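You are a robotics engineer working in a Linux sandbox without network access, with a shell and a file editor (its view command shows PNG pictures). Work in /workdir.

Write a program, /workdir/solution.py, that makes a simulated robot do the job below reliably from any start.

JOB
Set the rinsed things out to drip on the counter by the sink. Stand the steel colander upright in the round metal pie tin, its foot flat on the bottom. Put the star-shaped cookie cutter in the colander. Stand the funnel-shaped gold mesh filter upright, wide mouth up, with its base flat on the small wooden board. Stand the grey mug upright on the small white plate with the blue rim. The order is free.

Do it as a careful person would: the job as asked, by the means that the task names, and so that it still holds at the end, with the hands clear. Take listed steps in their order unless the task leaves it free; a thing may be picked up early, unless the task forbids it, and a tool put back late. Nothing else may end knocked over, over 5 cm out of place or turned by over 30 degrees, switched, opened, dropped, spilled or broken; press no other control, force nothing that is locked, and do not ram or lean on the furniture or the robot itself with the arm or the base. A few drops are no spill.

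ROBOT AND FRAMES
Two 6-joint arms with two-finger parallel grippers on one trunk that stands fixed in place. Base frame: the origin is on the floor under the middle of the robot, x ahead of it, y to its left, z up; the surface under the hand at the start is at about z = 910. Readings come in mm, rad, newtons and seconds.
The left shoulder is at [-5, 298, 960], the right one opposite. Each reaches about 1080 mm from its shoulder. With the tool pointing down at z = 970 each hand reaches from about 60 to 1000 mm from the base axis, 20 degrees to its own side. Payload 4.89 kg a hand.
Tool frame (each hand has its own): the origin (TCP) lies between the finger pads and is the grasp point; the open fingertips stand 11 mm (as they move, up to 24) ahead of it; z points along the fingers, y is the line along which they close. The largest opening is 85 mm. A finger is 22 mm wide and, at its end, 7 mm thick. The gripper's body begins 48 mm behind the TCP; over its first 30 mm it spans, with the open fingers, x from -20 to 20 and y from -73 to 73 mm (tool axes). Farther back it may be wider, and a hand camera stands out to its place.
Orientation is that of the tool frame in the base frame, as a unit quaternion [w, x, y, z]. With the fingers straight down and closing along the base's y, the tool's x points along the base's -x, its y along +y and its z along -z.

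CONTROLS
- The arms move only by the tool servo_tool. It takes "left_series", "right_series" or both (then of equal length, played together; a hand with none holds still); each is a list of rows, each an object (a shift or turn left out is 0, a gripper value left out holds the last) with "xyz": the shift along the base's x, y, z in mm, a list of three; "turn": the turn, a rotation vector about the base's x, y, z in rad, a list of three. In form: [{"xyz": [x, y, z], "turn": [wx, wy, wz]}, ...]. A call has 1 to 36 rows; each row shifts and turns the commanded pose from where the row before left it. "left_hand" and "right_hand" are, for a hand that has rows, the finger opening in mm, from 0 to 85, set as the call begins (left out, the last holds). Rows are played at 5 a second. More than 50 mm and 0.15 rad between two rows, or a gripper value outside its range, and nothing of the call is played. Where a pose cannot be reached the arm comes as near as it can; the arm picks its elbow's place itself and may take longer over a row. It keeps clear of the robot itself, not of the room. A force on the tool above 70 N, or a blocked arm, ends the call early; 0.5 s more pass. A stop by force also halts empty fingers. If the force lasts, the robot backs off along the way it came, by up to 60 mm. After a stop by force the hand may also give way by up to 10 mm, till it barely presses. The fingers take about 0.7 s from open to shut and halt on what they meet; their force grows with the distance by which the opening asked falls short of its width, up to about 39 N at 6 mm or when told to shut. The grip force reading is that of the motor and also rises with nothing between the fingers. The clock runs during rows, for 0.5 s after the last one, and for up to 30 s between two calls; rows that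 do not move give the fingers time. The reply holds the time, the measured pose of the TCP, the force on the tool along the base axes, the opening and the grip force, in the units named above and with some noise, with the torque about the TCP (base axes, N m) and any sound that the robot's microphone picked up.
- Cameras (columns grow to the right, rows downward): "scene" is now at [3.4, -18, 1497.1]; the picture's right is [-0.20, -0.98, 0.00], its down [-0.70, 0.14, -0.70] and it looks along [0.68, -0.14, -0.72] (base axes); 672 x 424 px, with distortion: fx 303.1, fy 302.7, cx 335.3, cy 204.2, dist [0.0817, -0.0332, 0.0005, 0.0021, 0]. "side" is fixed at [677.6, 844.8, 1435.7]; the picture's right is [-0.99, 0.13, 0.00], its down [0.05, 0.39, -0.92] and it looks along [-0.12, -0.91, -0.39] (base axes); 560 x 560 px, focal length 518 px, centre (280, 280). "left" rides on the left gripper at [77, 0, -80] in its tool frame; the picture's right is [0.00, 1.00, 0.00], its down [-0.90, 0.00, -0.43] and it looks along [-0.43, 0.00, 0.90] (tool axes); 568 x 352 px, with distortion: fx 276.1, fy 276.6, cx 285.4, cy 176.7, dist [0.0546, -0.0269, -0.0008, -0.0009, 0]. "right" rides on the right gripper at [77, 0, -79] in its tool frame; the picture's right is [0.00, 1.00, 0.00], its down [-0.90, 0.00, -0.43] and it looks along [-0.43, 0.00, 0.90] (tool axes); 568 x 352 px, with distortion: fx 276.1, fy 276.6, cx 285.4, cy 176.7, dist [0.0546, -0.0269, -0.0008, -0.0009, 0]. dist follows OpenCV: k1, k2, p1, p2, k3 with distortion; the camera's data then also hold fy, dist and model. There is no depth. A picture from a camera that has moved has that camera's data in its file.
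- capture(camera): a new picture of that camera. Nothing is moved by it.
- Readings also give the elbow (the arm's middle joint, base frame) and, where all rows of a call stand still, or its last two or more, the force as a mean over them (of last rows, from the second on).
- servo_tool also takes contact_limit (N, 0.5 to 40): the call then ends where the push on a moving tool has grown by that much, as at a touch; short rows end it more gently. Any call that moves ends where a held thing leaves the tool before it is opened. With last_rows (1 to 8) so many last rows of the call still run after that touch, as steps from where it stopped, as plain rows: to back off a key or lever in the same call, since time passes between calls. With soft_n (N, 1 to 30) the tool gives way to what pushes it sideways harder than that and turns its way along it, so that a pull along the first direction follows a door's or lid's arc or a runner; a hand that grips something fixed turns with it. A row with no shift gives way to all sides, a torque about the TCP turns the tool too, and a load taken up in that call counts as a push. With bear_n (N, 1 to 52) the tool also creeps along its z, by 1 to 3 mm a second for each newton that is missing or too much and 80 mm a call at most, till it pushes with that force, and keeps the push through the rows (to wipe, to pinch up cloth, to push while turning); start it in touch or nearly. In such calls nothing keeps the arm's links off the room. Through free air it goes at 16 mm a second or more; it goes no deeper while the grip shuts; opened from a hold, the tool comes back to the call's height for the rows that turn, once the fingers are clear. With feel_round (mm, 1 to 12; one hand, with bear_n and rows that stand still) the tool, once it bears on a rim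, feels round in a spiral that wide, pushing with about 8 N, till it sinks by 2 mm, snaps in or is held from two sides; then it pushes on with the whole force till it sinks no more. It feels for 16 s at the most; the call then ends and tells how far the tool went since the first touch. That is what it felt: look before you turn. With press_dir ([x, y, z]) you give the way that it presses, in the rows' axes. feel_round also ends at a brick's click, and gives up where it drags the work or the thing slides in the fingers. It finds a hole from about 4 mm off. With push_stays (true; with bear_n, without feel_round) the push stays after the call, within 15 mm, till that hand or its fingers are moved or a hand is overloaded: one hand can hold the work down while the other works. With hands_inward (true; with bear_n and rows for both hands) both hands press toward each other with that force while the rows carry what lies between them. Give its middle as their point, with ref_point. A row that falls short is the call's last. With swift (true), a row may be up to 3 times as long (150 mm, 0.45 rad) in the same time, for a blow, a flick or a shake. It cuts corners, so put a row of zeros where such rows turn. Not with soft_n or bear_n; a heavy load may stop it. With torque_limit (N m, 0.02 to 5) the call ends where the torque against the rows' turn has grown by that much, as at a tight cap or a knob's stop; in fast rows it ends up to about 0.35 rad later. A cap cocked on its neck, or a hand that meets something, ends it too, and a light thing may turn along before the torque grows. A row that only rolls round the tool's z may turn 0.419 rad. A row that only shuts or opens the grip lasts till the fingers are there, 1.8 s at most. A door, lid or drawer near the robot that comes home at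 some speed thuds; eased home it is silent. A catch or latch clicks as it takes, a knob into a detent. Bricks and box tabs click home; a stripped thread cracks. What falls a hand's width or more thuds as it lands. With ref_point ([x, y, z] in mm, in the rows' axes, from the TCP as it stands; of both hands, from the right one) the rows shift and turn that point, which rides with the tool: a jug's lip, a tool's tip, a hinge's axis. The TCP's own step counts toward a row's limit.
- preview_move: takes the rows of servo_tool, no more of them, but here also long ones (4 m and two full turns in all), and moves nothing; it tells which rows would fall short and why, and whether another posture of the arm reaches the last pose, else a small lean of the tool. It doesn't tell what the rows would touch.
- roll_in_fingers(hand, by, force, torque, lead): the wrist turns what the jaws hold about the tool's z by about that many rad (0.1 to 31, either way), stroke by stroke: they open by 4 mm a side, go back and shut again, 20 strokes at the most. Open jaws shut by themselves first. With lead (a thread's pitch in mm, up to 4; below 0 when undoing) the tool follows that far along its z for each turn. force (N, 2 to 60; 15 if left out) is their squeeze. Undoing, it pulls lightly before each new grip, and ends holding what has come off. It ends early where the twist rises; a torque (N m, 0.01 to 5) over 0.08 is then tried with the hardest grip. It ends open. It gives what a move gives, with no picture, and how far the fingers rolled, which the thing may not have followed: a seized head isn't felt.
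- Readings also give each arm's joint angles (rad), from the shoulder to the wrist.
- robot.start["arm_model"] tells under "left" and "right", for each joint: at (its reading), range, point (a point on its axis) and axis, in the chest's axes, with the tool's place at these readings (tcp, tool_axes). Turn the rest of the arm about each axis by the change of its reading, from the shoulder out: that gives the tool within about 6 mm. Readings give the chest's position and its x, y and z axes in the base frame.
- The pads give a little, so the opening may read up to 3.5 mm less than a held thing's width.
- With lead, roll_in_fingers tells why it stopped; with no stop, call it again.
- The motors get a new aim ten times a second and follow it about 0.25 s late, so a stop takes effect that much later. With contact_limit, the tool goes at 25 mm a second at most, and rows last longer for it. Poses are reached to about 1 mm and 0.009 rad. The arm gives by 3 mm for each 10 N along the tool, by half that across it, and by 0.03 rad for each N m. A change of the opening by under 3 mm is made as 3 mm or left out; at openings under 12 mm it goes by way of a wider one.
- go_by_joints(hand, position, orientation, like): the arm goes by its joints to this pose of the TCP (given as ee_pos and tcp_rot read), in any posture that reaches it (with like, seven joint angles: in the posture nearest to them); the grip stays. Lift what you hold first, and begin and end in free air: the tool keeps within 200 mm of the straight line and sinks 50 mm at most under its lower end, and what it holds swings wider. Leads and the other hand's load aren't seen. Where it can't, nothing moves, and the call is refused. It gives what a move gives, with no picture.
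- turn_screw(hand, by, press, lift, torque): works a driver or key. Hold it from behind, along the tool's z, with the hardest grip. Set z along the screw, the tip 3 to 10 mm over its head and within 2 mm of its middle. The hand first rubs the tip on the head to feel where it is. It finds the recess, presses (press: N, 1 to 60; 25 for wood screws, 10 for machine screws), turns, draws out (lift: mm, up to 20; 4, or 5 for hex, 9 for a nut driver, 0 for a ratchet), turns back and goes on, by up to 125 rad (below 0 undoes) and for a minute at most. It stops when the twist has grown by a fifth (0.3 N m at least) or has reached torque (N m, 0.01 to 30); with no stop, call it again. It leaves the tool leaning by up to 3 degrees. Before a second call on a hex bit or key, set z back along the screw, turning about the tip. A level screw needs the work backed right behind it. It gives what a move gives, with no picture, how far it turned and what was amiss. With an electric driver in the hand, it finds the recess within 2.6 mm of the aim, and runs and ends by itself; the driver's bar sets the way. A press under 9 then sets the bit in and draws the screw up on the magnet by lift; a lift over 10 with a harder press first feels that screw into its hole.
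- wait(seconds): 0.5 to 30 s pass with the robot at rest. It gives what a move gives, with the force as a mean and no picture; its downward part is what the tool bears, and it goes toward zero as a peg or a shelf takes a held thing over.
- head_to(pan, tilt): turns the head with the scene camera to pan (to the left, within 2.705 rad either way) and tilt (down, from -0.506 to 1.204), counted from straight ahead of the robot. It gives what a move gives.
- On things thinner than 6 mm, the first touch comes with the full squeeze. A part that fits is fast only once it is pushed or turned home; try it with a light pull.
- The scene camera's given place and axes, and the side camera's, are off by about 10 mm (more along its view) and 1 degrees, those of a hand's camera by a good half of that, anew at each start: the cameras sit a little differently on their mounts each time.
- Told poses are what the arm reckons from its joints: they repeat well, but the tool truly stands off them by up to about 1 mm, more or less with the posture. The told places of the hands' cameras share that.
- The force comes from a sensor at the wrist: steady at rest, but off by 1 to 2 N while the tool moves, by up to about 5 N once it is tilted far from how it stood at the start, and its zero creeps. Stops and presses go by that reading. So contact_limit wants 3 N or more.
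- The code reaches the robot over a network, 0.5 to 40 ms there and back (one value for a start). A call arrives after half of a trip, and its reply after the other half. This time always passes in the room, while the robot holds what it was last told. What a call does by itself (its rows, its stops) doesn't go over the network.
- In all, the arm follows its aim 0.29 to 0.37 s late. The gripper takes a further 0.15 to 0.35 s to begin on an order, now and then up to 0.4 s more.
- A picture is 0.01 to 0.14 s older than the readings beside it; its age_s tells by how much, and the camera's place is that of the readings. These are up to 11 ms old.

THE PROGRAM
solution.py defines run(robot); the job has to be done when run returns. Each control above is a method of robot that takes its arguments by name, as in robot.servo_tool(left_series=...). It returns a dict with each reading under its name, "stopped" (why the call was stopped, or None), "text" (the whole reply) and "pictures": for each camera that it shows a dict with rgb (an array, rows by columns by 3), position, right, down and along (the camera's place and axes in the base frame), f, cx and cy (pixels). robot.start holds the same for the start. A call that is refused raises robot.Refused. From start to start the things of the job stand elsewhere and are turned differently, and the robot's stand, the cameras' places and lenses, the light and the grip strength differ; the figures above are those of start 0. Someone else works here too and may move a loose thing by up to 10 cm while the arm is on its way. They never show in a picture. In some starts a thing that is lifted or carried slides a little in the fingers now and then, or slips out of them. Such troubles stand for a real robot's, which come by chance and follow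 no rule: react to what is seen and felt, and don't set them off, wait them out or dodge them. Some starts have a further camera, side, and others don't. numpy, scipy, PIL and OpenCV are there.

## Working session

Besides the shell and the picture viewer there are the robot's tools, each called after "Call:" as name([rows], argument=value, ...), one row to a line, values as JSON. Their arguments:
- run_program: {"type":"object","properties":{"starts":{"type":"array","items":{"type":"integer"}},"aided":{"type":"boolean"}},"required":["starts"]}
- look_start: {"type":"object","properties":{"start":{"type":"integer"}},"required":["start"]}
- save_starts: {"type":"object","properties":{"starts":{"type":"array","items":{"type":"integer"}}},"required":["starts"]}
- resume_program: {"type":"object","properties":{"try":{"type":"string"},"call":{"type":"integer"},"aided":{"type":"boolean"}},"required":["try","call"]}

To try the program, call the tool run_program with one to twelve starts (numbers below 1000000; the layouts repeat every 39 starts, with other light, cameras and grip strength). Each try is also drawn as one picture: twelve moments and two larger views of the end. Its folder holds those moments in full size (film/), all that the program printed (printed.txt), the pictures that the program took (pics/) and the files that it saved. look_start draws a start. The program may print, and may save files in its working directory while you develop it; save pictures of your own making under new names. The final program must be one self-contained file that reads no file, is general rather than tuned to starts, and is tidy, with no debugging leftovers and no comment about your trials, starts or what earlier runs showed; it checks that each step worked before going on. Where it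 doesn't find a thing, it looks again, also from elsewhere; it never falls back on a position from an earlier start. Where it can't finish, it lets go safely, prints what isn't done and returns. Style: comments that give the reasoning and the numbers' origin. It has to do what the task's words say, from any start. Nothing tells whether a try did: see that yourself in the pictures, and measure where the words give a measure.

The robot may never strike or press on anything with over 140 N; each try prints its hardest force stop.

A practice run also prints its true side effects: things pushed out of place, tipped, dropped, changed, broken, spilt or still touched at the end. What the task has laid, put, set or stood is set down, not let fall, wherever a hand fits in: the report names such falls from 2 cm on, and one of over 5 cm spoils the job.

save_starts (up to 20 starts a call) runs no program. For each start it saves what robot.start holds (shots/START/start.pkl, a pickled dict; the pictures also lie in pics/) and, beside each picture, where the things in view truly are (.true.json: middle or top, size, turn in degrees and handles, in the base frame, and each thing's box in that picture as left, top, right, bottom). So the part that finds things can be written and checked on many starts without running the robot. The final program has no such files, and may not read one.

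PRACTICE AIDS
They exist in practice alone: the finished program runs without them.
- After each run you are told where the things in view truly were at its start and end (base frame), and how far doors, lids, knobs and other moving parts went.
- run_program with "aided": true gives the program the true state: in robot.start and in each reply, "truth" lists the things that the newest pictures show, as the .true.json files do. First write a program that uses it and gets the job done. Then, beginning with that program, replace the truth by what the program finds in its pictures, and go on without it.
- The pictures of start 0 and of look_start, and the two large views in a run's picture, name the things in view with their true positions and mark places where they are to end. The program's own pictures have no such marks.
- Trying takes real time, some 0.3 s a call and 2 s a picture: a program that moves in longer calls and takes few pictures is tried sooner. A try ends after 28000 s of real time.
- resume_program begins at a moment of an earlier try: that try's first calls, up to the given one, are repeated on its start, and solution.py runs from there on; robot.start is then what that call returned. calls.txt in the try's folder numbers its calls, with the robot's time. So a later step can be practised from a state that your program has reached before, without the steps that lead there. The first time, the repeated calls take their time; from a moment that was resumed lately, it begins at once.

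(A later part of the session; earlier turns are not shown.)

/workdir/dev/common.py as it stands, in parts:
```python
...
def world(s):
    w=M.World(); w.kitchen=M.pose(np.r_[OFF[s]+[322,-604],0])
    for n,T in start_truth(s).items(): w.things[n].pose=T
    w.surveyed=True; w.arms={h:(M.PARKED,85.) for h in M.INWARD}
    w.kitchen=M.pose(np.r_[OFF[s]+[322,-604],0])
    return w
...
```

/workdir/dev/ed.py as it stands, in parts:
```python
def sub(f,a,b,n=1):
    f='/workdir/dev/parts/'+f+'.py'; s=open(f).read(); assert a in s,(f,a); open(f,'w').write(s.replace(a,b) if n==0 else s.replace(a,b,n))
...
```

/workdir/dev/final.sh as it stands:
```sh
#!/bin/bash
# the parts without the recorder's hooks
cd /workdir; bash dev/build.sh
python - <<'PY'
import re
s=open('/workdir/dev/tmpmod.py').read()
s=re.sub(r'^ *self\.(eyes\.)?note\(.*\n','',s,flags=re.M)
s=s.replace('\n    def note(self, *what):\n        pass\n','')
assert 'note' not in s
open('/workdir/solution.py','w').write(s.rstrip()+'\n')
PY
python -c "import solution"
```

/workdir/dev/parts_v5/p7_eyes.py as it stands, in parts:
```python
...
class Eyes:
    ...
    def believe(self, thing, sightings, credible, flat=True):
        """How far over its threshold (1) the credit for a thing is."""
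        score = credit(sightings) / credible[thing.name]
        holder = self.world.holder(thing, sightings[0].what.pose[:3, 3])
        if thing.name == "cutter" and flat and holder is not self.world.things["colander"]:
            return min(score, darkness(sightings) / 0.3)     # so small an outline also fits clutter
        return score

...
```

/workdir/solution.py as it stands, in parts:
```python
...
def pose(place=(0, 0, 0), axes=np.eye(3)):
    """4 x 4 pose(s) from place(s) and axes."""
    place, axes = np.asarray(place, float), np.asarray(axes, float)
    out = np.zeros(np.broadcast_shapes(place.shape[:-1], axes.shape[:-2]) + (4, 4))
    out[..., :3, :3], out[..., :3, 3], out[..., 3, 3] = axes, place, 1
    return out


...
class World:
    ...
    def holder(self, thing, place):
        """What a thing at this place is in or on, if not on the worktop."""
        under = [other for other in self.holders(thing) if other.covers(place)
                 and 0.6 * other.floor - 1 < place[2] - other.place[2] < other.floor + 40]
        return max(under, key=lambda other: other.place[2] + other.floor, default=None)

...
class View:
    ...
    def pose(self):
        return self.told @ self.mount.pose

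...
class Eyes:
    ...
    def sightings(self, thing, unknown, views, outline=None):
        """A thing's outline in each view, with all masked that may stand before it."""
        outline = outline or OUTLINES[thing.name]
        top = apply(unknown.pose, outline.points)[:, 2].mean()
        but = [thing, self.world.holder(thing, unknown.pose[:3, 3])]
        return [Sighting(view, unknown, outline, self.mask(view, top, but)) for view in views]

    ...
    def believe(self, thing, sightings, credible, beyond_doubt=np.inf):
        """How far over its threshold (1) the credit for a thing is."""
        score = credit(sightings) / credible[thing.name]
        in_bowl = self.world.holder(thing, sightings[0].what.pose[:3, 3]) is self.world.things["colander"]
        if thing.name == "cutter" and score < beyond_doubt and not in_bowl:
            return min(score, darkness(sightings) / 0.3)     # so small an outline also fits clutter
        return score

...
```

```bash
cd /workdir/dev; cat parts/p2_world.py
```

```text
# ---------------------------------------------------------------- the kitchen and the things
# The kitchen's own frame lies on the floor under the counter's inner corner:
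# x toward the back wall, y along the counter toward the sink.

COUNTER, LEDGE = 910.0, 921.0       # heights of the counter and of the sink's ledge
SINK = (50, 588, 770, 1600)         # the ledge's outline: x from, to, y from, to
BASINS = (75, 475, 790, 1600)
WALL = 612.0                        # face of the backsplash


def box(x0, x1, y0, y1, z0, z1, origin=(0, 0, 0), angle=0.0, rounded=0.0):
    """(pose, half sizes, edge radius) of a box with these limits in a frame that may be turned."""
    low, high = np.array([x0, y0, z0], float), np.array([x1, y1, z1], float)
    return pose(origin, yawed(angle)) @ pose((low + high) / 2), (high - low) / 2, rounded


WORKTOPS = [box(0, 640, -640, 2200, 0, COUNTER), box(-750, 0, -640, 0, 0, COUNTER),
            box(*SINK, 800, LEDGE)]
FURNITURE = [
    box(WALL, 900, -640, 2200, 0, 2400),                          # wall with switches
    box(308, 640, -10, 716, 1303, 2200),                          # wall cabinet
    box(286, 640, -10, 700, 1330, 2200),                          # its doors
    box(255, 640, -10, 700, 1560, 2200),                          # their handles
    box(-20, 400, -430, 10, 1303, 2200, (310, -6, 0), rad(-45)),  # corner cabinet
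    box(-750, 30, -640, -285, 1303, 2200),                        # cabinets of the side wall
    box(-5, 340, -480, 8, COUNTER, 1186, (304, -14, 0), rad(-45)),  # microwave
    box(-45, 0, -480, -270, 940, 1170, (304, -14, 0), rad(-45)),  # its handle and dials
    box(565, 640, -50, 20, COUNTER, 1100),                        # its plug and lead
    box(555, 640, 740, 1700, 1120, 2200),                         # curtains
    box(488, 556, 998, 1360, LEDGE, 1008),                        # taps
    box(-20, 215, -18, 18, 1085, 1228, (523, 1174, 0), rad(-135)),  # spout
    box(-20, 20, -20, 20, LEDGE, 1100, (523, 1174, 0)),           # its foot
    box(-17, 17, -17, 17, 900, 1040, (522, 976, 0), rounded=16),  # sprayer
]
# The robot's mast with the head, and the deck that carries the arms (base frame).
TRUNK = [box(-150, 70, -95, 95, 0, 1600), box(-250, 200, -560, 560, 0, 800)]


def box_gap(frame, half, rounded, points):
    """Distance of points from a box, below 0 inside it."""
    out = np.abs((points - frame[:3, 3]) @ frame[:3, :3]) - half + rounded
    return np.linalg.norm(np.maximum(out, 0), axis=-1) + np.minimum(out.max(-1), 0) - rounded


def ring(radius, height, count=72, oval=0.0):
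    """Points round a level circle; with oval, so much longer along x and shorter along y."""
    angle = np.arange(count) * 2 * np.pi / count
    return level(angle) * [radius + oval, radius - oval, 0] + height * UP


def chain(corners, step):
    """Points at most a step apart along a line through these corners."""
    corners = np.asarray(corners, float)
    legs = [np.linspace(a, b, int(np.ceil(np.linalg.norm(b - a) / step)), endpoint=False)
            for a, b in zip(corners, corners[1:])]
    return np.vstack(legs + [corners[-1:]])


@dataclass(eq=False)
class Thing:
    """A loose thing.  Its frame lies in the middle of its foot, with x toward a handle."""
    name: str
    profile: list            # (radius, height) along the middle of its wall, out from the axis
    wall: float              # half the wall's thickness
    floor: float             # height of its inner bottom
    handles: np.ndarray = field(default_factory=lambda: np.empty((0, 3)))
    handle_radius: float = 0.0
    pose: np.ndarray = None
    # Its pose over the spot that it stands on.  Only the cutter may stay as it fell.
    rest: np.ndarray = field(default_factory=lambda: np.eye(4))

    @property
    def footing(self):
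        """The frame of the spot that it stands on."""
        return self.pose @ inv(self.rest)

    @property
    def place(self):
        return self.footing[:3, 3]

    @property
    def stance(self):
        """x, y, z of its foot, and its yaw."""
        return np.r_[self.place, heading(self.footing)]

    @property
    def radius(self):
        return max(r for r, _ in self.profile) + self.wall

    @property
    def height(self):
        return max(z for _, z in self.profile) + self.wall

    @property
    def side(self):
        """The profile from the foot's edge up."""
        return np.array(self.profile[2 if self.name == "colander" else 1:], float)

    @property
    def foot(self):
        return self.side[0, 0]

    def pose_at(self, stance):
        """Its pose(s) at stance(s)."""
        return pose(stance[..., :3], yawed(stance[..., 3])) @ self.rest

    def resting(self, axes):
        """Its pose with these axes when its lowest point is at the origin's level."""
        return pose((self.wall - (self.hull @ axes[2]).min()) * UP, axes)

    def encloses(self, points):
        """Whether points in its own frame are inside its wall, were that to go on upward."""
        radii, heights = self.side.T
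        return (np.hypot(points[..., 0], points[..., 1])
                < np.interp(points[..., 2], heights, radii, left=0) - 1)

    def hides(self, points, eye, brim=3):
        """Whether its own wall, up to a brim, lies between points and an eye, all in its own frame."""
        step = self.radius / 25
        rays = points + step * np.arange(3, 70)[:, None, None] * unit(eye - points)
        inside = self.encloses(rays)
        walled = (rays[..., 2] < self.height - brim) & ((rays[..., 2] > 1) | (self.floor > 0))
        return ((inside[1:] != inside[:-1]) & walled[1:] & walled[:-1]).any(0)

    def covers(self, places, radius=None):
        """Whether places lie over the thing, or within this radius of its axis."""
        return np.linalg.norm((places - self.place)[..., :2], axis=-1) < (radius or self.radius)

    @cached_property
    def hull(self):
        """Points on its wall, 18 mm apart at most, in its own frame."""
        return np.vstack([ring(r, z, int(r / 2.8) + 4) for r, z in chain(self.profile[1:], 18)])

    @cached_property
    def balls(self):
        """Centres and radii of balls along its wall and handles."""
        return (np.vstack([self.hull, self.handles]),
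                np.r_[[self.wall] * len(self.hull), [self.handle_radius] * len(self.handles)])

    def body_gap(self, local):
        """Distance of points in its own frame from its wall."""
        flat = np.stack([np.hypot(local[:, 0], local[:, 1]), local[:, 2]], -1)[:, None]
        corners = np.array(self.profile, float)
        start, leg = corners[:-1], np.diff(corners, axis=0)
        along = np.clip(dot(flat - start, leg) / dot(leg, leg), 0, 1)
        return np.linalg.norm(flat - start - along[..., None] * leg, axis=-1).min(-1) - self.wall

    def gap(self, points):
        """Distance of points (n x 3) from the thing."""
        local = apply(inv(self.pose), points)
        gap = self.body_gap(local)
        for centre in self.handles:
            gap = np.minimum(gap, np.linalg.norm(local - centre, axis=-1) - self.handle_radius)
        return gap


def star(height):
    """The corners of the cutter's wall, once round, from a point on its x."""
    radii = np.where(np.arange(11) % 2, 14.0, 29.5)
    return level(np.arange(11) * np.pi / 5) * radii[:, None] + height * UP


class Cutter(Thing):
    """The five-pointed star; for gaps it counts as a lidded round box."""

    @cached_property
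    def hull(self):
        return np.vstack([star(1), star(19)])

    def encloses(self, points):
        point, notch = star(0)[:2]
        folded = np.abs((np.arctan2(points[..., 1], points[..., 0]) + rad(36)) % rad(72) - rad(36))
        inward = np.cross(UP, notch - point)
        return np.hypot(points[..., 0], points[..., 1]) * (level(folded) @ inward) > point @ inward


class Board(Thing):
    """The wooden board, 120 x 240 x 12."""
    HALF = np.array([60.0, 120.0, 6.0])

    @property
    def hull(self):
        return np.array(list(itertools.product((-1, 1), (-1, 1), (0, 2)))) * self.HALF

    def covers(self, places, radius=None):
        return (np.abs((places - self.place) @ self.pose[:3, :2]) < self.HALF[:2]).all(-1)

    def body_gap(self, local):
        return box_gap(pose(6 * UP), self.HALF, 0, local)


# The middle lines of the handles.
COLANDER_LOOP = np.array([(111, -36, 120), (140, -31, 121), (147.5, -22, 121),
                          (147.5, 22, 121), (140, 31, 121), (111, 36, 120)], float)
MUG_LOOP = np.array([(39, 0, 80.2), (54, 0, 81), (63, 0, 78.3), (69.4, 0, 69), (69.6, 0, 43),
                     (65.5, 0, 32.5), (57, 0, 27.5), (39, 0, 22.5)])


def make_things():
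    loop = chain(COLANDER_LOOP, 14)
    things = [
        Thing("colander", [(0, 21), (54, 21), (60, 1.5), (54, 21.1), (76, 37), (92, 58),
                           (103, 84), (113, 121), (118.5, 123.5)], 1.5, 22.5,
              np.vstack([loop, -loop * [1, 1, -1]]), 5.0),
        Thing("pie tin", [(0, 2.3), (70, 2.3), (90, 16), (108, 31.5)], 2.3, 4.6),
        Cutter("cutter", [(0, 19), (29.5, 19), (29.5, 1)], 1.0, 0.0),
        Thing("filter", [(0, 1), (22, 1), (54.5, 68)], 1.0, 2.0),
        Board("board", [(0, 6), (128, 6)], 6.0, 12.0),
        Thing("mug", [(0, 2), (36, 2), (37.7, 93)], 2.0, 6.0, chain(MUG_LOOP, 14), 7.5),
        Thing("plate", [(0, 4), (50, 4), (84, 13.5)], 3.5, 7.6),
    ]
    return {thing.name: thing for thing in things}


# What goes where, in the order of work; and all that a thing may stand on after a slip.
GOALS = {"cutter": "colander", "colander": "pie tin", "filter": "board", "mug": "plate"}
HOLDERS = {"cutter": ("colander", "pie tin", "board", "plate"), "colander": ("pie tin",),
           "filter": ("board", "plate"), "mug": ("plate",)}


# How far a thing may sink in the fingers between two looks.  The colander's weight levers
# the pinch open, and the cutter is hidden by the pads.
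SAG = {"colander": 16.0, "cutter": 16.0, "filter": 8.0, "mug": 8.0}


@dataclass
class Grip:
    """One way to take a thing."""
    tool: np.ndarray         # in the thing's frame
    opening: float           # on the way in and out
    closed: float            # about what the fingers will read
    way_in: float            # the fingers come and go along their own axis, this far
    awkward: float           # a cost, in mm of gap that it would be worth to avoid it


class Load:
    """A thing with the hand and the grip that take it."""

    def __init__(self, thing, hand, grip):
        self.thing, self.hand, self.grip = thing, hand, grip
        self.in_hand = inv(grip.tool)        # its pose in the tool frame, as last seen
        self.sag = SAG[thing.name]
        self.sight = None                    # the last picture of it, and its pose then
        self.trail = []                      # the stances that it has come by since it was lifted

    def tool_at(self, stance):
        """The tool pose(s) that hold it upright at stance(s)."""
        return self.thing.pose_at(stance) @ inv(self.in_hand)


class World:
    """Where everything is believed to be, and how much room an arm has in it."""
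    FAR = 60.0               # gaps are not told apart beyond this

    def __init__(self):
        self.kitchen = None
        self.surveyed = False
        self.things = make_things()
        self.arms = {}       # hand: (joint angles, opening)
        self.doubted = set()  # things that may not be where they were last seen
        self.failed = []     # tool poses of the grips that came to nothing
        self.astray = set()  # things that left the fingers unplanned, and may rest in any way

    def known(self):
        return [thing for thing in self.things.values() if thing.pose is not None]

    def holder(self, thing, place):
        """What a thing at this place is in or on, if not on the worktop."""
        under = [other for other in self.holders(thing) if other.covers(place)
                 and 0.6 * other.floor - 1 < place[2] - other.place[2] < other.floor + 40]
        return max(under, key=lambda other: other.place[2] + other.floor, default=None)

    def riders(self, thing):
        """What is carried along with a thing."""
        return [other for other in self.known()
                if thing.name in GOALS and self.holder(other, other.place) is thing]

    def move(self, thing, to):
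        """Give a thing a new pose; what it holds goes along."""
        for rider in self.riders(thing):
            rider.pose = to @ inv(thing.pose) @ rider.pose
        thing.pose = to

    def holders(self, thing):
        return [self.things[name] for name in HOLDERS.get(thing.name, ())
                if self.things[name].pose is not None]

    def levels(self, thing):
        """(holder, height, area of the kitchen) for all that a thing may stand on."""
        found = [(None, COUNTER, (0, WALL, -640, SINK[2])), (None, LEDGE, SINK)]
        for other in self.holders(thing):
            x, y, _ = self.in_kitchen(other.place)
            found.append((other, other.place[2] + other.floor,
                          np.array([x, x, y, y]) + other.radius * np.array([-1, 1, -1, 1])))
        return found

    def free_for(self, thing, places, holder):
        """Where the middle of a thing can be: on its holder, or beside the other things."""
        if holder:
            return holder.covers(places)
        free = ~self.over(BASINS, places, -20)
        for other in self.known():
            if other is not thing and thing not in self.holders(other):
                free &= ~other.covers(places, other.foot)
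        return free

    def in_kitchen(self, points):
        return (points - self.kitchen[:3, 3]) @ self.kitchen[:3, :3]

    def over(self, area, points, margin=0.0):
        """Whether points lie over an area of the kitchen."""
        x, y, _ = np.moveaxis(self.in_kitchen(points), -1, 0)
        return ((x > area[0] - margin) & (x < area[1] + margin)
                & (y > area[2] - margin) & (y < area[3] + margin))

    def ground(self, points):
        return np.where(self.over(SINK, points), LEDGE, COUNTER)

    def room(self, hand, joints, width, load=None, at=(), alone=False, but=()):
        """The smallest gap round the arm and its load, for a batch of joint angles.

        at names the things that the hand is working at: the pads and the load may touch
        them and the worktop, and the rest of the gripper may come 8 mm nearer to them.
        alone takes the other arm as parked, which it will be when this one moves.  The things
        in but are left out.
        """
        tool, centres, radii = arm_balls(hand, joints, width)
        index, gripper = np.arange(len(radii)), len(hand_balls(width))
        allowance = np.select([index < PADS, index < gripper], [self.FAR, 8.0], 0.0)
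        # The robot halts of itself where the gripper comes near its own arm.
        own = (np.linalg.norm(centres[:, :gripper, None] - centres[:, None, gripper + OWN_ARM], axis=-1)
               - radii[:gripper, None] - radii[gripper + OWN_ARM] - OWN_GAP).min((1, 2))
        if load:
            points, sizes = load.thing.balls
            sunk = apply(tool @ load.in_hand, points) - load.sag * UP
            centres = np.concatenate([centres, sunk], -2)
            radii, allowance = np.r_[radii, sizes], np.r_[allowance, 0 * sizes + self.FAR]
        gaps = np.full(centres.shape[:2], self.FAR)

        def meet(low, high, gap_of, allowed=0.0):
            pad = radii[:, None] + self.FAR
            near = ((centres > low - pad) & (centres < high + pad)).all(-1)
            less = np.broadcast_to(radii - allowed, gaps.shape)[near]
            gaps[near] = np.minimum(gaps[near], gap_of(centres[near]) - less)

        def meet_box(frame, half, rounded=0.0, **how):
            span = np.abs(frame[:3, :3]) @ half
            meet(frame[:3, 3] - span, frame[:3, 3] + span,
                 lambda points: box_gap(frame, half, rounded, points), **how)

        for frame, *size in WORKTOPS:
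            meet_box(self.kitchen @ frame, *size, allowed=allowance * bool(at))
        for frame, *size in FURNITURE:
            # From the first pictures alone the kitchen may be 12 mm off.
            meet_box(self.kitchen @ frame, *size, allowed=0 if self.surveyed else -12)
        for part in TRUNK:
            meet_box(*part)
        carried = [load.thing, *self.riders(load.thing)] if load else []
        for thing in self.known():
            if thing not in (*carried, *but):
                points = apply(thing.pose, thing.balls[0])
                meet(points.min(0), points.max(0), thing.gap, allowance * (thing.name in at))
        if not self.surveyed:
            # Till the things have been looked for, keep above the tallest one: the colander in the tin.
            meet_box(self.kitchen @ WORKTOPS[0][0], WORKTOPS[0][1] + 130 * UP)
        for other, (angles, opening) in self.arms.items():
            if other != hand:
                angles = PARKED if alone else angles
                _, theirs, sizes = arm_balls(other, angles, opening)
                theirs, sizes = theirs[sizes > 12], sizes[sizes > 12] + 25
                theirs, sizes = np.vstack([theirs, arm_at(other, angles)[0][:3, 3]]), np.r_[sizes, 70]
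                meet((theirs - sizes[:, None]).min(0), (theirs + sizes[:, None]).max(0),
                     lambda points: (cdist(points, theirs) - sizes).min(-1))
        # The ends of the joints' use count as walls too, at 500 mm a rad.
        return np.min([gaps.min(-1), own, 10 + 500 * spare(joints)], 0)


def spare(joints):
    """How far the joints are inside their range of use."""
    return np.minimum(joints - JOINT_USE[:, 0], JOINT_USE[:, 1] - joints).min(-1)
```

```bash
cd /workdir/dev; cat parts/p5_plan.py
```

```text
# ---------------------------------------------------------------- planning

SAFE_GAP = 10.0              # on top of the ample balls; the kitchen is placed to about 3 mm
TIGHT_GAP = 4.0              # the least that is accepted where a thing is taken or set down
JOINT_MM = np.array([750, 750, 480, 300, 260, 110.0])   # how far the hand moves for a rad
STANCE_MM = np.array([1, 1, 1, 300.0])                  # the same for x, y, z and yaw of a load
NUDGE = 100.0                # how far someone else may move a thing
dice = np.random.default_rng(0)


class Route:
    """Finds a cheap chain of straight legs with room along it, from a start to a goal."""

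    def __init__(self, start, goal, room_of, toll_of, scale):
        self.ends, self.scale = np.array([start, goal]), scale
        self.room_of, self.toll_of = room_of, toll_of
        self.end_gaps = np.nan_to_num(room_of(self.ends), neginf=SAFE_GAP)

    def far(self, a, b):
        """About how many mm the hand moves between two states."""
        return np.linalg.norm((a - b) * self.scale, axis=-1)

    def tight(self, states):
        """Where room is short.  The ends may be tight; the gap asked for grows away from them."""
        asked = self.end_gaps - 1.5 + 0.1 * self.far(states[:, None], self.ends)
        return self.room_of(states) < np.minimum(asked.min(1), SAFE_GAP)

    def reach(self, a, b):
        """How far one gets from a toward b, in steps of 12 mm."""
        states = np.linspace(a, b, int(self.far(a, b) / 12) + 2)
        for first in range(1, len(states), 16):
            tight = self.tight(states[first:first + 16])
            if tight.any():
                return states[max(first + tight.argmax() - 2, 0)]
        return b

    def cheapest(self, nodes, clear, tries):
        """The route from the first node to the last, or None; clear names legs known to be so.

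        A leg costs its length times the mean toll on it, and 120 mm for the halt.  It is
        only checked once it lies on the cheapest route.
        """
        toll = self.toll_of(np.linspace(nodes[:, None], nodes, 7)).mean(0)
        cost = self.far(nodes[:, None], nodes) * toll + 120
        for _ in range(tries):
            length, before = dijkstra(cost, indices=0, return_predecessors=True)
            if np.isinf(length[-1]):
                break
            route = [len(nodes) - 1]
            while route[0]:
                route.insert(0, before[route[0]])
            for i, j in zip(route, route[1:]):
                if (i, j) not in clear and self.far(self.reach(nodes[i], nodes[j]), nodes[j]) > 0:
                    cost[i, j] = cost[j, i] = np.inf
                    break
                clear.add((i, j))
            else:
                return nodes[route]
        return None

    def explore(self, hints, stray):
        """Grow clear legs from both ends, toward hints and at random, till the two trees meet."""
        trees = [[[end]] for end in self.ends]       # a branch is the list of states from its root
        for count in range(1500):
            first, second = trees[count % 2], trees[1 - count % 2]
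            aim = dice.choice(hints if count % 3 == 0 else [branch[-1] for branch in first])
            aim = stray(aim, dice.choice([0.2, 0.5, 1]))
            for tree in (first, second):
                branch = min(tree, key=lambda branch: self.far(branch[-1], aim))
                aim = self.reach(branch[-1], aim)
                tree.append(branch + [aim])
            if self.far(first[-1][-1], second[-1][-1]) == 0:
                return np.array(trees[0][-1] + trees[1][-1][-2::-1])
        raise NoRoom("there is no clear way")

    def by(self, hints, stray):
        """A route by some of these waypoints if they do, else one from a random search."""
        free = hints[~self.tight(hints)]
        route = self.cheapest(np.vstack([self.ends[0], free, self.ends[1]]), set(), 150)
        if route is None:
            nodes = self.explore(hints, stray)
            route = self.cheapest(nodes, {(i, i + 1) for i in range(len(nodes))}, len(nodes)**2)
        return route


def plan_swing(world, hand, goal, width):
    """Joint angles that take an empty hand to the goal, while it opens or shuts to this width.

    It keeps high where it can, since a thing may have been moved since it was seen.
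    """
    start, opening = world.arms[hand]

    def room_of(joints):
        return np.min([world.room(hand, joints, each) for each in {round(opening), round(width)}], 0)

    def toll_of(joints):
        return 1 + np.maximum(COUNTER + 170 - arm_at(hand, joints)[0][..., 2, 3], 0) / 30

    def stray(joints, share):
        # Mostly level steps of the tool: the narrow ways lead under the wall cabinet.
        tool, step = arm_at(hand, joints)[0], share * dice.normal(size=7)
        axes = turn(0.25 * step[3:6]) @ tool[:3, :3] @ yawed(0.6 * step[6])
        return joints_for(hand, pose(tool[:3, 3] + step[:3] * [110, 110, 50], axes))

    ends = arm_at(hand, np.array([start, goal]))[0]
    hints = [shifted(backed(ends, back), [-near, 0, up]) for back, near, up in
             ((70, 0, 0), (140, 0, 0), (0, 0, 70), (0, 0, 140), (40, 120, 40), (60, 240, 60))]
    return Route(start, goal, room_of, toll_of, JOINT_MM).by(
        joints_for(hand, np.concatenate(hints)), stray)


def plan_carry(world, load, start, goal, target):
    """Stances that take a load to the goal: upright, and never over a basin or the floor.

    It stays low, so that it lands on its foot if it slips out, but it rises over the
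    target's rim before it gets to where the target may have been moved.
    """
    low = COUNTER + lift_for(load.thing)

    def room_of(stances):
        room = world.room(load.hand, joints_for(load.hand, load.tool_at(stances)), load.grip.closed,
                          load, alone=True)
        places = stances[:, :3]
        safe = world.over((0, WALL, -640, SINK[3]), places) & ~world.over(BASINS, places, 10)
        return np.where(safe, room, -np.inf)

    def toll_of(stances):
        near = (np.linalg.norm(stances[..., :2] - goal[:2], axis=-1)
                < target.radius + load.thing.foot + NUDGE)
        return (1 + np.maximum(stances[..., 2] - low, 0) / 40
                + near * np.maximum(goal[2] - stances[..., 2], 0) / 8)

    aside = np.r_[np.cross(UP, unit((goal - start)[:3])), 0]
    hints = [np.r_[between[:2], height, between[3]] + offset * aside
             for between in np.linspace(start, goal, 6)
             for height in {max(start[2], low), goal[2], low + 34, low + 70, low + 126}
             for offset in ((0, -90, 90, -180, 180) if height < low + 40 else (0,))]
    return Route(start, goal, room_of, toll_of, STANCE_MM).by(
        np.array(hints), lambda stance, share: stance + share * dice.normal(size=4) * [90, 90, 25, 0.5])


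def lift_for(thing):
    """How far a thing is raised: so that it is still clear of the counter when it has sunk."""
    return SAG[thing.name] + SAFE_GAP + 3


def way_up(thing):
    """The poses of a thing as it is raised off what it leans on and righted; its last stance."""
    footing = thing.footing
    rise = lift_for(thing) + thing.foot * np.sin(min(lean(footing), rad(20)))
    stance = thing.stance + [0, 0, rise, 0]
    shares = np.linspace(1, 0, int((lean(footing) + rad(17)) / rad(20)) + 1)
    tilts = turn(np.outer(shares, turn_between(yawed(stance[3]), footing[:3, :3])))
    return pose(stance[:3], tilts @ yawed(stance[3])) @ thing.rest, stance


def either_way(degrees):
    """These angles to both sides, in rad."""
    return rad(sorted({side * angle for angle in degrees for side in (1, -1)}, key=abs))


def rim_grips(thing, radius, wall_lean, depth, thickness, opening, slants):
    """Pinches of the wall at the rim, one finger inside.

    The fingers lie along the wall, which leans out by wall_lean, and may slant within
    its plane: that is how the wrist gets low enough for the wall cabinet.
    """
    grips = []
    for angle, slant, flip in itertools.product(
            rad(np.arange(0, 360, 12)), either_way(slants), (1, -1)):
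        out, round_ = level(angle), level(angle + np.pi / 2)
        down = -np.sin(wall_lean) * out - np.cos(wall_lean) * UP
        y = flip * (np.cos(wall_lean) * out - np.sin(wall_lean) * UP)
        z = np.cos(slant) * down + np.sin(slant) * round_
        # The links 39.5 mm behind the tips are 39 mm wide.  Only the colander's wall is flat
        # enough to pass between them; other rims must stay 4 mm clear.
        free = 39.5 - (4 + 19.5 * abs(np.sin(slant))) / np.cos(slant)
        sunk = depth if depth > 39.5 else min(depth, free)
        # Flat pads bridge the curved wall over this chord; its middle goes on the angle.
        first, last = -11 / np.cos(slant), sunk * abs(np.sin(slant)) + 11 * np.cos(slant)
        bow = (last - first)**2 / (8 * radius)
        crossing = ((radius - bow / 2) * out + thing.height * UP
                    - np.sign(slant) * (first + last) / 2 * round_)
        # The outer finger's links must pass beside a handle.
        if len(thing.handles) and cdist([crossing], thing.handles).min() < 36:
            continue
        tool = pose(crossing + (sunk - fingertip(thickness)) * z, np.c_[np.cross(y, z), y, z])
        way_in = sunk + 11 * abs(np.tan(slant)) + 20
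        grips.append(Grip(tool, opening, thickness + bow, way_in, 10 * slant**2))
    return grips


def body_grips(mug):
    """A pad on each flank of the mug, with its handle on the far side: out of the camera's way.

    This holds it twice as deep as a pinch of its rim, and right over its weight, so that it
    hardly turns.  With the TCP 25 mm under the rim and 4 short of the axis, the palm stays
    4 mm clear at any slant.
    """
    grips = []
    for angle, slant, flip in itertools.product(
            rad(np.arange(120, 241, 8)), rad([28, 35, 42, 50, 60, 70, 80, 90]), (1, -1)):
        out = level(angle)
        y, z = flip * np.cross(UP, out), -np.sin(slant) * out - np.cos(slant) * UP
        tool = pose(4 * out + (mug.height - 25) * UP, np.c_[np.cross(y, z), y, z])
        grips.append(Grip(tool, FULL_OPEN, 78.0, 65.0, 10 * slant**2))
    return grips


def star_grips(slants, turned=0.0, middle=4.0, width=52.0):
    """Pinches across the star, 3 or 8 mm over its foot.

    As a rule one pad goes on a point and one in the notch opposite.  turned is the angle
    between the line of closing and that point, toward which the pinch's middle lies.
    """
    grips = []
    for point, slant, high, flip in itertools.product(
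            rad(np.arange(0, 360, 72)), either_way(slants), (3, 8), (1, -1)):
        out = level(point + turned)
        y, z = flip * out, np.sin(slant) * np.cross(UP, out) - np.cos(slant) * UP
        # Slanted pads reach past the middle, since only their front corners are low enough.
        tip = middle * level(point) + (high + 11 * abs(np.sin(slant))) * UP + 9 * z * [1, 1, 0]
        tool = pose(tip - fingertip(width) * z, np.c_[np.cross(y, z), y, z])
        under = max(-tool[2, 0], 0)      # a camera under the hand gets a poor, flat view
        grips.append(Grip(tool, width + 24, width, 50.0, 10 * slant**2 + 2 * (high - 3) + 20 * under))
    return grips


def edge_grips():
    """For the cutter on its edge: a pad on each face, from a point to just past the middle."""
    grips = []
    for point, slant, flip in itertools.product(range(5), either_way([0, 14, 28]), (1, -1)):
        y, z = flip * UP, -level(point * 2 * np.pi / 5 + slant)
        grips.append(Grip(pose(10 * UP + (4 - fingertip(20)) * z, np.c_[np.cross(y, z), y, z]),
                          44.0, 20.0, 55.0, 20 * slant**2))
    return grips


def grips_for(thing):
    """Yields lists of grips with one opening each, the better kinds first."""
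    if thing.name == "cutter" and lean(thing.pose) > rad(60):
        kinds = [edge_grips()]
    elif thing.name == "cutter":
        # Beside the microwave or the wall it takes a flat hand, or a pinch of the two points
        # at +-72 degrees.  Beyond 60 degrees the wrist meets the counter.
        steep = [45, 50, 55, 60]
        kinds = [star_grips([0, 15, 30, 40]), star_grips(steep),
                 star_grips([15, 30, 40, *steep], rad(90), 9.0, 58.0)]
    elif thing.name == "colander":
        kinds = [rim_grips(thing, 116.0, rad(17), 46.0, 5.0, 44.0, [0, 15])]
    elif thing.name == "filter":
        kinds = [rim_grips(thing, 54.8, rad(25.7), 27.0, 2.0, 30.0, [0, 20, 32, 42])]
    else:
        yield body_grips(thing)
        kinds = [rim_grips(thing, 37.6, 0.0, 27.0, 4.0, 34.0, [0, 25, 35, 41, 47, 52])]
    for grips in kinds:
        yield grips
        # Where a neighbour stands close, the fingers are opened only 5 mm to each side.
        narrow = max(grip.closed for grip in grips) + 10 + 8 * (thing.name == "colander")
        yield [replace(grip, opening=narrow) for grip in grips]


def backed(tool, by):
    """Tool pose(s) drawn back along the fingers."""
    return tool @ pose(-np.multiply.outer(by, UP))


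def seat(target):
    """Where the foot of a thing goes on a target."""
    return target.place + target.floor * UP


def least_room(world, hand, tools, width, **how):
    """The room at tool poses of any batch shape; those out of reach are not worked out."""
    joints = joints_for(hand, tools)
    room, within = np.full(joints.shape[:-1], -np.inf), spare(joints) > 0
    if within.any():
        room[within] = np.concatenate([world.room(hand, part, width, alone=True, **how) for part in
                                       np.array_split(joints[within], within.sum() // 300 + 1)])
    return room


def room_to_take(world, hand, thing, grips):
    """For each grip the room on the way in and on the way up."""
    tools, opening = np.array([grip.tool for grip in grips]), grips[0].opening
    lengths = np.array([grip.way_in for grip in grips])
    way = [backed(thing.pose @ tools, share * lengths) for share in (0, 0.4, 1)]
    room = least_room(world, hand, np.array(way), opening, at=[thing.name]).min(0)
    way = way_up(thing)[0][:, None] @ tools
    room = np.minimum(room, least_room(world, hand, way, opening, at=[thing.name], but=[thing]).min(0))
    pads = apply(thing.pose @ tools, hand_balls(opening)[:PADS, :3])
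    grounded = (pads[..., 2] - world.ground(pads)).min(-1) < 3.5     # the middles of 4.5 mm balls
    return np.where(grounded | rolls_over(joints_for(hand, way)), -np.inf, room)


def rolls_over(way):
    """Whether the wrist would have to pass the end of its roll along a way of joint angles."""
    return (np.abs(np.diff(way[..., 5], axis=0)) > 2).any(0)


def ways_to_set(world, load, target):
    """Stances just over the target from which a load can be set down, and what each is worth."""
    hand, grip, start = load.hand, load.grip, load.thing.stance
    clearance = target.height - target.floor + lift_for(load.thing)
    # On a detour the load is only drawn out of its corner, where a wide turn has no room.
    widest = 30 if target.name == "counter" else 180
    yaws = start[3] + rad(np.arange(-widest, widest + 1, 15))
    stances = np.c_[np.tile(seat(target), (len(yaws), 1)), yaws]
    tools = load.tool_at(stances)
    at = [target.name, load.thing.name]
    room = least_room(world, hand, np.array([shifted(tools, share * clearance * UP)
                                             for share in (0, 0.5, 1)]),
                      grip.closed, load=load, at=at).min(0)
    if room.max() > 0:
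        room = np.minimum(room, least_room(world, hand, np.array([tools, backed(tools, grip.way_in)]),
                                           grip.opening, at=at, but=[load.thing]).min(0))
    way = joints_for(hand, load.tool_at(np.linspace(start, stances, 12)))
    room[rolls_over(way)] = -np.inf
    value = worth(room, way[-1]) - 3 * np.abs(yaws - start[3])
    # The wrist passes the colander's rim, where a push too light to be felt would tilt it.
    least = TIGHT_GAP * (2 if target.name == "colander" else 1)
    return stances + [0, 0, clearance, 0], np.where(room < least, -np.inf, value)


def worth(room, joints):
    """Room counts up to 25 mm; joints are better kept 0.3 rad inside their range."""
    return np.minimum(room, 25) - 20 * np.maximum(0.3 - spare(joints), 0)


def plan_delivery(world, load, target, start):
    """A way for a load from this stance to just over the target."""
    stances, value = ways_to_set(world, load, target)
    for i in np.argsort(-value)[:min(2, np.isfinite(value).sum())]:
        with contextlib.suppress(NoRoom):
            return plan_carry(world, load, start, stances[i], target)
    raise NoRoom(f"there is no room to take the {load.thing.name} to the {target.name}")


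def plan_loads(world, thing, target):
    """Yields hands and grips that can take a thing and set it on the target, the best first."""
    for grips in grips_for(thing):
        yield from best_loads(world, thing, target, grips)


def best_loads(world, thing, target, grips):
    """Ranks grips by their room at both ends, and yields those that have a way between."""
    plans = []
    for hand in INWARD:
        room = room_to_take(world, hand, thing, grips)
        tools = thing.pose @ np.array([grip.tool for grip in grips])
        taking = worth(room, joints_for(hand, tools)) - [grip.awkward for grip in grips]
        for tool in world.failed:        # the next try is better made from another side
            taking -= 12 * (np.linalg.norm(tools[:, :3, 3] - tool[:3, 3], axis=-1) < 40) * (
                tools[:, :3, 2] @ tool[:3, 2] > np.cos(rad(18)))
        for i in np.argsort(-taking)[:90]:
            if room[i] < TIGHT_GAP or (len(plans) > 8 and taking[i] + 25 < max(p[0] for p in plans)):
                continue
            load = Load(thing, hand, grips[i])
            setting = ways_to_set(world, load, target)[1].max()
            if np.isfinite(setting):
                plans.append((taking[i] + setting, load))
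    for _, load in sorted(plans, key=lambda plan: -plan[0])[:6]:
        with contextlib.suppress(NoRoom):
            plan_delivery(world, load, target, way_up(thing)[1])
            yield load


def free_spots(world, thing):
    """Places on the counter round a thing, with room for it; the roomy and near ones first."""
    places = np.vstack([ring(reach, COUNTER, 12) for reach in (60, 100, 150, 210)])
    places[:, :2] += thing.place[:2]
    places = places[world.over((0, WALL, -640, SINK[2]), places, -thing.radius - SAFE_GAP)]
    gaps = [other.gap(places + height * UP) for height in (6, thing.height)
            for other in world.known() if other is not thing]
    gaps += [box_gap(world.kitchen @ frame, *size, places) for frame, *size in FURNITURE]
    room = np.min(gaps, 0) - thing.radius
    # 80 mm round a thing leave room for open fingers from any side.
    merit = np.minimum(room, 80) - np.linalg.norm(places - thing.place, axis=-1) / 3
    return [places[i] for i in np.argsort(-merit) if room[i] > SAFE_GAP]


def plan_detour(world, thing, target):
    """A free spot that a thing can be taken to, and from which another grip takes it on."""
    here = thing.pose
    for place in free_spots(world, thing)[:8]:
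        spot = Thing("counter", [(0, 0)], 0.0, 0.0, pose=pose(place))
        world.move(thing, thing.pose_at(np.r_[place, thing.stance[3]]))
        onward = any(plan_loads(world, thing, target))
        world.move(thing, here)
        if onward and any(plan_loads(world, thing, spot)):
            return spot
    raise Stuck(f"no hand has room to take the {thing.name} to the {target.name}")


def plan_look(world, hand, point, distance, slant, not_from):
    """(worth, tool pose) of the best look at a point from this far, about this far off plumb."""
    axes = np.array([yawed(way) @ turn([0, -tilt, 0]) @ np.diag([-1.0, 1, -1]) @ yawed(roll)
                     for tilt in rad([0, 15, 30, 45, 60])
                     for way in (rad(np.arange(0, 360, 20)) if tilt else [0.0])
                     for roll in rad(np.arange(0, 360, 20))])
    # The point goes 7 degrees above the picture's middle, away from the fingers.
    sight = axes @ CAMERA_AXES @ unit(np.array([0, -0.12, 1]))
    axes, sight = axes[sight[:, 2] < -0.6], sight[sight[:, 2] < -0.6]
    eyes = point - distance * sight
    tools = pose(eyes - axes @ CAMERA_PLACE, axes)
    room, joints = least_room(world, hand, tools, FULL_OPEN), joints_for(hand, tools)
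    travel = np.linalg.norm((joints - world.arms[hand][0]) * JOINT_MM, axis=-1)
    score = worth(room, joints) - 25 * np.abs(np.arccos(-sight[:, 2]) - slant) - travel / 120
    for eye in not_from:
        score -= 30 * np.exp(-np.linalg.norm(eyes - eye, axis=-1) / 70)
    score[room < SAFE_GAP] = -np.inf
    return score.max(), tools[score.argmax()]
```

```bash
cd /workdir/dev; cat > /tmp/e.py <<'E'
from ed import *
sub('p7_eyes', '''        in_bowl = self.world.holder(thing, sightings[0].what.pose[:3, 3]) is self.world.things["colander"]
        if thing.name == "cutter" and score < beyond_doubt and not in_bowl:
''','''        holder = self.world.holder(thing, sightings[0].what.pose[:3, 3])
        in_bowl = holder is self.world.things["colander"]
        if thing.name == "cutter" and score < beyond_doubt and not in_bowl:
''')
E
./py.sh /tmp/e.py; bash final.sh; ./py.sh unused.py; cd ..; grep -c "note\|pickle\|truth\|HARNESS" solution.py; grep -n "open(\|\.load(\|start [0-9]\|trial run\|earlier" solution.py; cp solution.py dev/sol_v6.py; cp -r dev/parts dev/parts_v6; sed -n 1,80p dev/parts/p4_find.py; sed -n 110,205p dev/parts/p4_find.py;  sed -n 240,300p dev/parts/p4_find.py
```

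```text
unused arg covers radius
0
1110:    """(share of holes that agree, pose) of the colander, from an earlier picture and its pose then.
class Chart:
    """Pictures laid on level planes over an area, in which outlines are searched."""

    def __init__(self, views, mask_of, frame, area, step=2.0):
        self.views, self.mask_of, self.frame, self.step = views, mask_of, frame, step
        x, y = np.meshgrid(np.arange(*area[:2], step), np.arange(*area[2:], step))
        self.places = np.dstack([x, y, 0 * x]) @ frame[:3, :3].T + frame[:3, 3]
        self.layers = {}

    def layer(self, height, channel):
        """Summed over the views: edge directions, edge directions up to their sign, cover."""
        if (height, channel) not in self.layers:
            total = np.zeros((5,) + self.places.shape[:2], np.float32)
            for view in self.views:
                pixels = view.project(self.places + height * UP)
                seen = view.open_at(pixels, self.mask_of(view, height))
                if seen.sum() < 100:
                    continue
                zoom = np.linalg.norm(np.gradient(pixels, axis=1), axis=-1)
                image = cv2.GaussianBlur(view.channels[..., channel], (0, 0),
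                                         max(0.3, 0.4 * np.median(zoom[seen])))
                x, y = np.moveaxis(slopes(sample(image, pixels), 1.0), -1, 0)
                steep = np.hypot(x, y)
                full = steep**2 + (2 * np.median(steep[seen]) + FAINT)**2
                trust = seen * np.minimum(zoom / 1.5, 1)**2       # far pictures count less
                total += np.array([x * steep, y * steep, x * x - y * y, 2 * x * y, full]) * trust / full
            self.layers[height, channel] = total
        return self.layers[height, channel]

    def search(self, outline, ground, yaws):
        """For each yaw and place the score of the outline, standing at that height."""
        rows, columns = self.places.shape[:2]
        scores = np.zeros((len(yaws), rows, columns), np.float32)
        for score, yaw in zip(scores, yaws):
            cover = np.full_like(score, 0.5 * len(outline.points))   # little seen, little trust
            across = outline.across @ yawed(yaw).T
            points = outline.points @ yawed(yaw).T + across * outline.aside[:, None]
            for (x, y, z), (u, v, _), channel, rise in zip(points, across, outline.channel,
                                                           outline.rise):
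                i, j = round(y / self.step), round(x / self.step)
                if abs(i) >= rows or abs(j) >= columns:
                    continue
                into = np.s_[max(-i, 0):rows - max(i, 0), max(-j, 0):columns - max(j, 0)]
                part = self.layer(ground + round(z), channel)[
                    :, max(i, 0):rows + min(i, 0), max(j, 0):columns + min(j, 0)]
                if rise:
                    score[into] += float(rise * u) * part[0] + float(rise * v) * part[1]
                else:
                    score[into] += float(u * u - v * v) * part[2] + float(2 * u * v) * part[3]
                cover[into] += part[4]
            score /= cover
        return scores

    def peaks(self, scores, ground, yaws, count=1):
        """(score, pose) of the highest peaks of these scores that lie 20 mm apart."""
        top = scores.max(0)
        cells = np.argwhere((top > 0) & (top == ndimage.maximum_filter(top, round(40 / self.step))))
        return [(top[i, j], pose(self.places[i, j] + ground * UP,
                                 self.frame[:3, :3] @ yawed(yaws[scores[:, i, j].argmax()])))
                for i, j in sorted(cells, key=lambda cell: -top[tuple(cell)])[:count]]


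def trust(sighting):
    """Near pictures count more."""
    return min(330 / apart(sighting.view.pose, sighting.what.pose)[0], 1)**4


def credit(sightings, change=np.eye(4), doubt=0.15):
    """From 0 to 1: how well the pictures bear an outline out, after each of these changes.

    So that a glimpse gets little credit, a share of the outline (doubt) is added as unsupported.
    """
    total, count = 0.0, doubt * len(sightings[0].outline.points)
    for sighting in sightings:
        support, seen = sighting.view.match(sighting.outline, sighting.what.pose @ change,
                                            sighting.mask)
        total, count = total + trust(sighting) * support, count + trust(sighting) * seen
    return total / count



def line(start, end, rise, step=20):
    """One straight edge."""
    return sides([start, end], step, rise=rise)


# Edges as they lie in pictures averaged in each frame; rise tells which side is lighter.
KITCHEN_OUTLINE = sum([
    line((1, 0, 909), (1, 1500, 909), -1, 50),         # dark seam along the counter's front
    line((7, 0, 909), (7, 1500, 909), 1, 50),
    line((-220, 2, 915), (-10, 2, 915), -1),           # the same round the corner
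    line((50, 800, 915), (50, 1500, 915), 1, 30),      # outside of the sink
    line((80, 764, 923), (560, 764, 923), -1),
    line((93, 820, 915), (93, 1160, 915), -1),         # first basin
    line((100, 809, 917), (455, 809, 917), 1),
    line((458, 820, 911), (458, 1160, 911), 1),
    line((100, 1154, 911), (455, 1154, 911), -1),
    line((100, 1206, 923), (455, 1206, 923), 1),       # second basin
    line((605, 0, 915), (605, 700, 915), 1, 30),       # foot of the backsplash
    line((101, -222, 924), (299, -24, 924), 1, 12),    # front of the microwave
], edge(ring(39.4, 735, 24) + [275.4, 982, 0], rise=1))   # drain
BOARD_TOP = np.array([(1, 1, 1), (-1, 1, 1), (-1, -1, 1), (1, -1, 1), (1, 1, 1)]) * [61, 121, 8]
OUTLINES = {     # in the order of search: the plainest first, since what is found masks the rest
    "colander": edge(ring(112.6, 120.8), rise=1) + edge(ring(119.3, 125.3)),
    "plate": edge(ring(84.1, 16.1, 48), WARMTH, 1) + edge(ring(78.2, 14.1, 48), WARMTH, -1),
    "filter": edge(ring(56, 67.5, 48), WARMTH, -1) + edge(ring(54.6, 69, 48)),
    "pie tin": edge(ring(109.6, 31.7)),
    "board": sides(BOARD_TOP, 10, channel=WARMTH, rise=-1),
    "mug": edge(ring(35.2, 97, 36), rise=1) + edge(ring(40, 96.5, 36)),
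    "cutter": sides(star(20.5), 4) + sides(star(0.5), 6) + edge(ring(32, 5, 40), rise=1),
}
# Thresholds, midway between the credit that a thing's own edges give and that of look-alike
# clutter: for the search from afar, for one near picture, and for a thing that leans or lies.
CREDIBLE = {"colander": 0.4, "plate": 0.45, "filter": 0.45, "pie tin": 0.42, "board": 0.55,
            "mug": 0.38, "cutter": 0.22}
CREDIBLE_CLOSE = {"colander": 0.25, "plate": 0.32, "filter": 0.38, "pie tin": 0.3, "board": 0.38,
                  "mug": 0.35, "cutter": 0.23}
CREDIBLE_ASKEW = {"colander": 0.3, "filter": 0.42, "mug": 0.39, "cutter": 0.3}
# Outlines that are not round are tried in these yaws; handles are looked for afterwards.
YAWS = {"board": rad(np.arange(0, 180, 4)), "cutter": rad(np.arange(0, 72, 8))}
_loop = chain(COLANDER_LOOP, 4)[3:-3]
MUG_HANDLE = chain(MUG_LOOP, 5)[2:-2]
HANDLES = {"colander": tube(_loop, 2.0) + tube(_loop * [-1, 1, 1], 2.0),
           "mug": tube(MUG_HANDLE, 5.7)}


# From close by a rim may be seen edge on; the flanks and the bottom then carry the fit.
CLOSE_RINGS = {
    "colander": edge(ring(112.7, 121, 120)) + edge(ring(119.3, 125.5, 120)) + edge(ring(58.5, 23, 24)),
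    "filter": (edge(ring(54.5, 69, 48)) + edge(ring(55.9, 67.2, 48), WARMTH, -1)
               + edge(ring(22.8, 0, 24), WARMTH, -1)),
    "mug": edge(ring(37.2, 2, 60)) + edge(ring(32, 13.5, 40), rise=1),     # its inner bottom is dark
    "cutter": sum((sides([a, b], 4, face=np.cross(UP, unit(a)))
                   for a, b in zip(star(0)[1:], star(20)[1:])),
                  sides(star(20), 4) + sides(star(0), 4)),
}


def flanks(eye, profile, **kind):
    """Where the sight lines from an eye graze a round wall with this profile."""
    radius, height = chain(profile, 4).T
    flare = np.gradient(radius) / np.gradient(height)
    cosine = (radius + flare * (eye[2] - height)) / np.hypot(*eye[:2])
    parts = []
    for side in (-1, 1):
        out = level(np.arctan2(eye[1], eye[0]) + side * np.arccos(np.clip(cosine, -1, 1)))
        part = edge(out * radius[:, None] + np.outer(height, UP), **kind)
        parts.append(replace(part, along=unit(out * flare[:, None] + UP),
                             across=unit(out - np.outer(flare, UP)))[np.abs(cosine) < 0.97])
    return parts[0] + parts[1]


def tube_flanks(eye, points, radius):
    """Where the sight lines from an eye graze a tube through these points."""
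    middle = edge(points)
    out = unit(np.cross(middle.along, points - eye))
    return (replace(middle, points=points + radius * out, across=out)
            + replace(middle, points=points - radius * out, across=-out))


def mug_outline(mug, eye, handle):
    """The mug's rounded lip, foot and flanks; with handle, also that, less what it hides."""
    lip = tube_flanks(eye, ring(37.6, 94.4, 72), 2.4)
    outline = CLOSE_RINGS["mug"] + lip[lip.across[:, 2] > -0.3]     # its underside is part of the wall
    outline = outline[~mug.hides(outline.points, eye, -1)] + flanks(eye, [(38.1, 8), (40.0, 92)])
    if not handle:
        return outline
    sights, loop = outline.points - eye, MUG_HANDLE - eye
    shares = np.clip(loop @ sights.T / dot(sights, sights), 0, 1)
    outline = outline[np.linalg.norm(shares[..., None] * sights - loop[:, None], axis=-1).min(0) > 7.5]
    loop = tube_flanks(eye, MUG_HANDLE, 5.7)
    return outline + loop[~mug.hides(loop.points, eye, -1)]


def close_outline(thing, frame, view, handle=True):
    """The edges that a thing at this pose shows to a near camera."""
    charts = [Chart([view], mask_of, np.eye(4), area, step) for view in views]
    # It may rest on other things, up to the tin's rim.  Raised by so much, it shows
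    # in each picture as it would on the counter, but farther from that camera.
    places = charts[0].places + np.multiply.outer(COUNTER + np.arange(0, 37, 4), UP)[:, None, None]
    allowed, cells = np.linalg.norm((places - place)[..., :2], axis=-1) < reach, []
    for view in views:
        eye = view.pose[:3, 3] - thing.height / 2 * UP
        behind = eye + (places - eye) * (eye[2] - COUNTER) / (eye[2] - places[..., 2:])
        cells.append((behind[..., :2] - area[::2]) / step)
    guesses = []
    for rest in attitudes(thing):
        frame, total = shifted(rest, np.r_[place[:2], COUNTER]), 0
        for view, chart, cell in zip(views, charts, cells):
            outline = close_outline(thing, frame, view, handle=False).moved(rest)[::2]
            # A chart shows each edge as its shadow, cast from the camera on a level plane.
            sight = frame[:3, 3] - view.pose[:3, 3]
            along, across = (way - np.outer(way[:, 2], sight / sight[2])
                             for way in (outline.along, outline.across))
            normal = unit(np.cross(along, UP))
            outline = replace(outline, across=normal * np.sign(dot(normal, across))[:, None])
            total = total + allowed * sample(chart.search(outline, COUNTER, [0.0])[0], cell)
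        guesses.append((total.max(), shifted(rest, places.reshape(-1, 3)[total.argmax()])))
    return [where for _, where in sorted(guesses, key=lambda guess: -guess[0])]


# The inside of the colander, which is dotted with holes.
BOWL = np.vstack([ring(r, z, int(1.5 * r) + 1) for r, z in
                  chain([(0, 19), (52, 19), (76, 38), (91, 58), (102, 84), (111, 116)], 4)])


def track_holes(colander, before, was, view, guesses):
    """(share of holes that agree, pose) of the colander, from an earlier picture and its pose then.

    The hand that holds it sees too little of its outline to tell a slide from a sag.
    """
    old, new = (np.uint8(127 + 127 * np.tanh(2 * (light - cv2.GaussianBlur(light, (0, 0), 8))))
                for light in (before.channels[..., LIGHT], view.channels[..., LIGHT]))
    mask = cv2.dilate(before.blocked | view.blocked, np.ones((11, 11)))
    points = BOWL[before.open_at(before.project(apply(was, BOWL)), mask)
                  & ~colander.hides(BOWL, (inv(was) @ before.pose)[:3, 3])]
    if len(points) < 100:
        return 0.0, None
    corner = sample(cv2.cornerMinEigenVal(old, 7), before.project(apply(was, points)))
    points = points[corner > np.percentile(corner, 75)]
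    matrix = np.vstack([np.c_[np.diag(view.focal), view.middle], UP])
    best = 0.0, None
    for where in guesses:
        for levels in (3, 1):
            pixels = cv2.calcOpticalFlowPyrLK(
                old, new, before.project(apply(was, points)), view.project(apply(where, points)),
                winSize=(21, 21), maxLevel=levels, flags=cv2.OPTFLOW_USE_INITIAL_FLOW)[0]
            solved, twist, shift, agreeing = cv2.solvePnPRansac(
                points, pixels, matrix, np.array(view.lens),
                reprojectionError=1.5, iterationsCount=200)
            if solved:
                where = view.pose @ pose(shift.ravel(), turn(twist.ravel()))
        if solved and len(agreeing) / len(points) > best[0]:
            best = len(agreeing) / len(points), where
        if best[0] > 0.5:        # no other guess can beat a majority
            break
    return best
```

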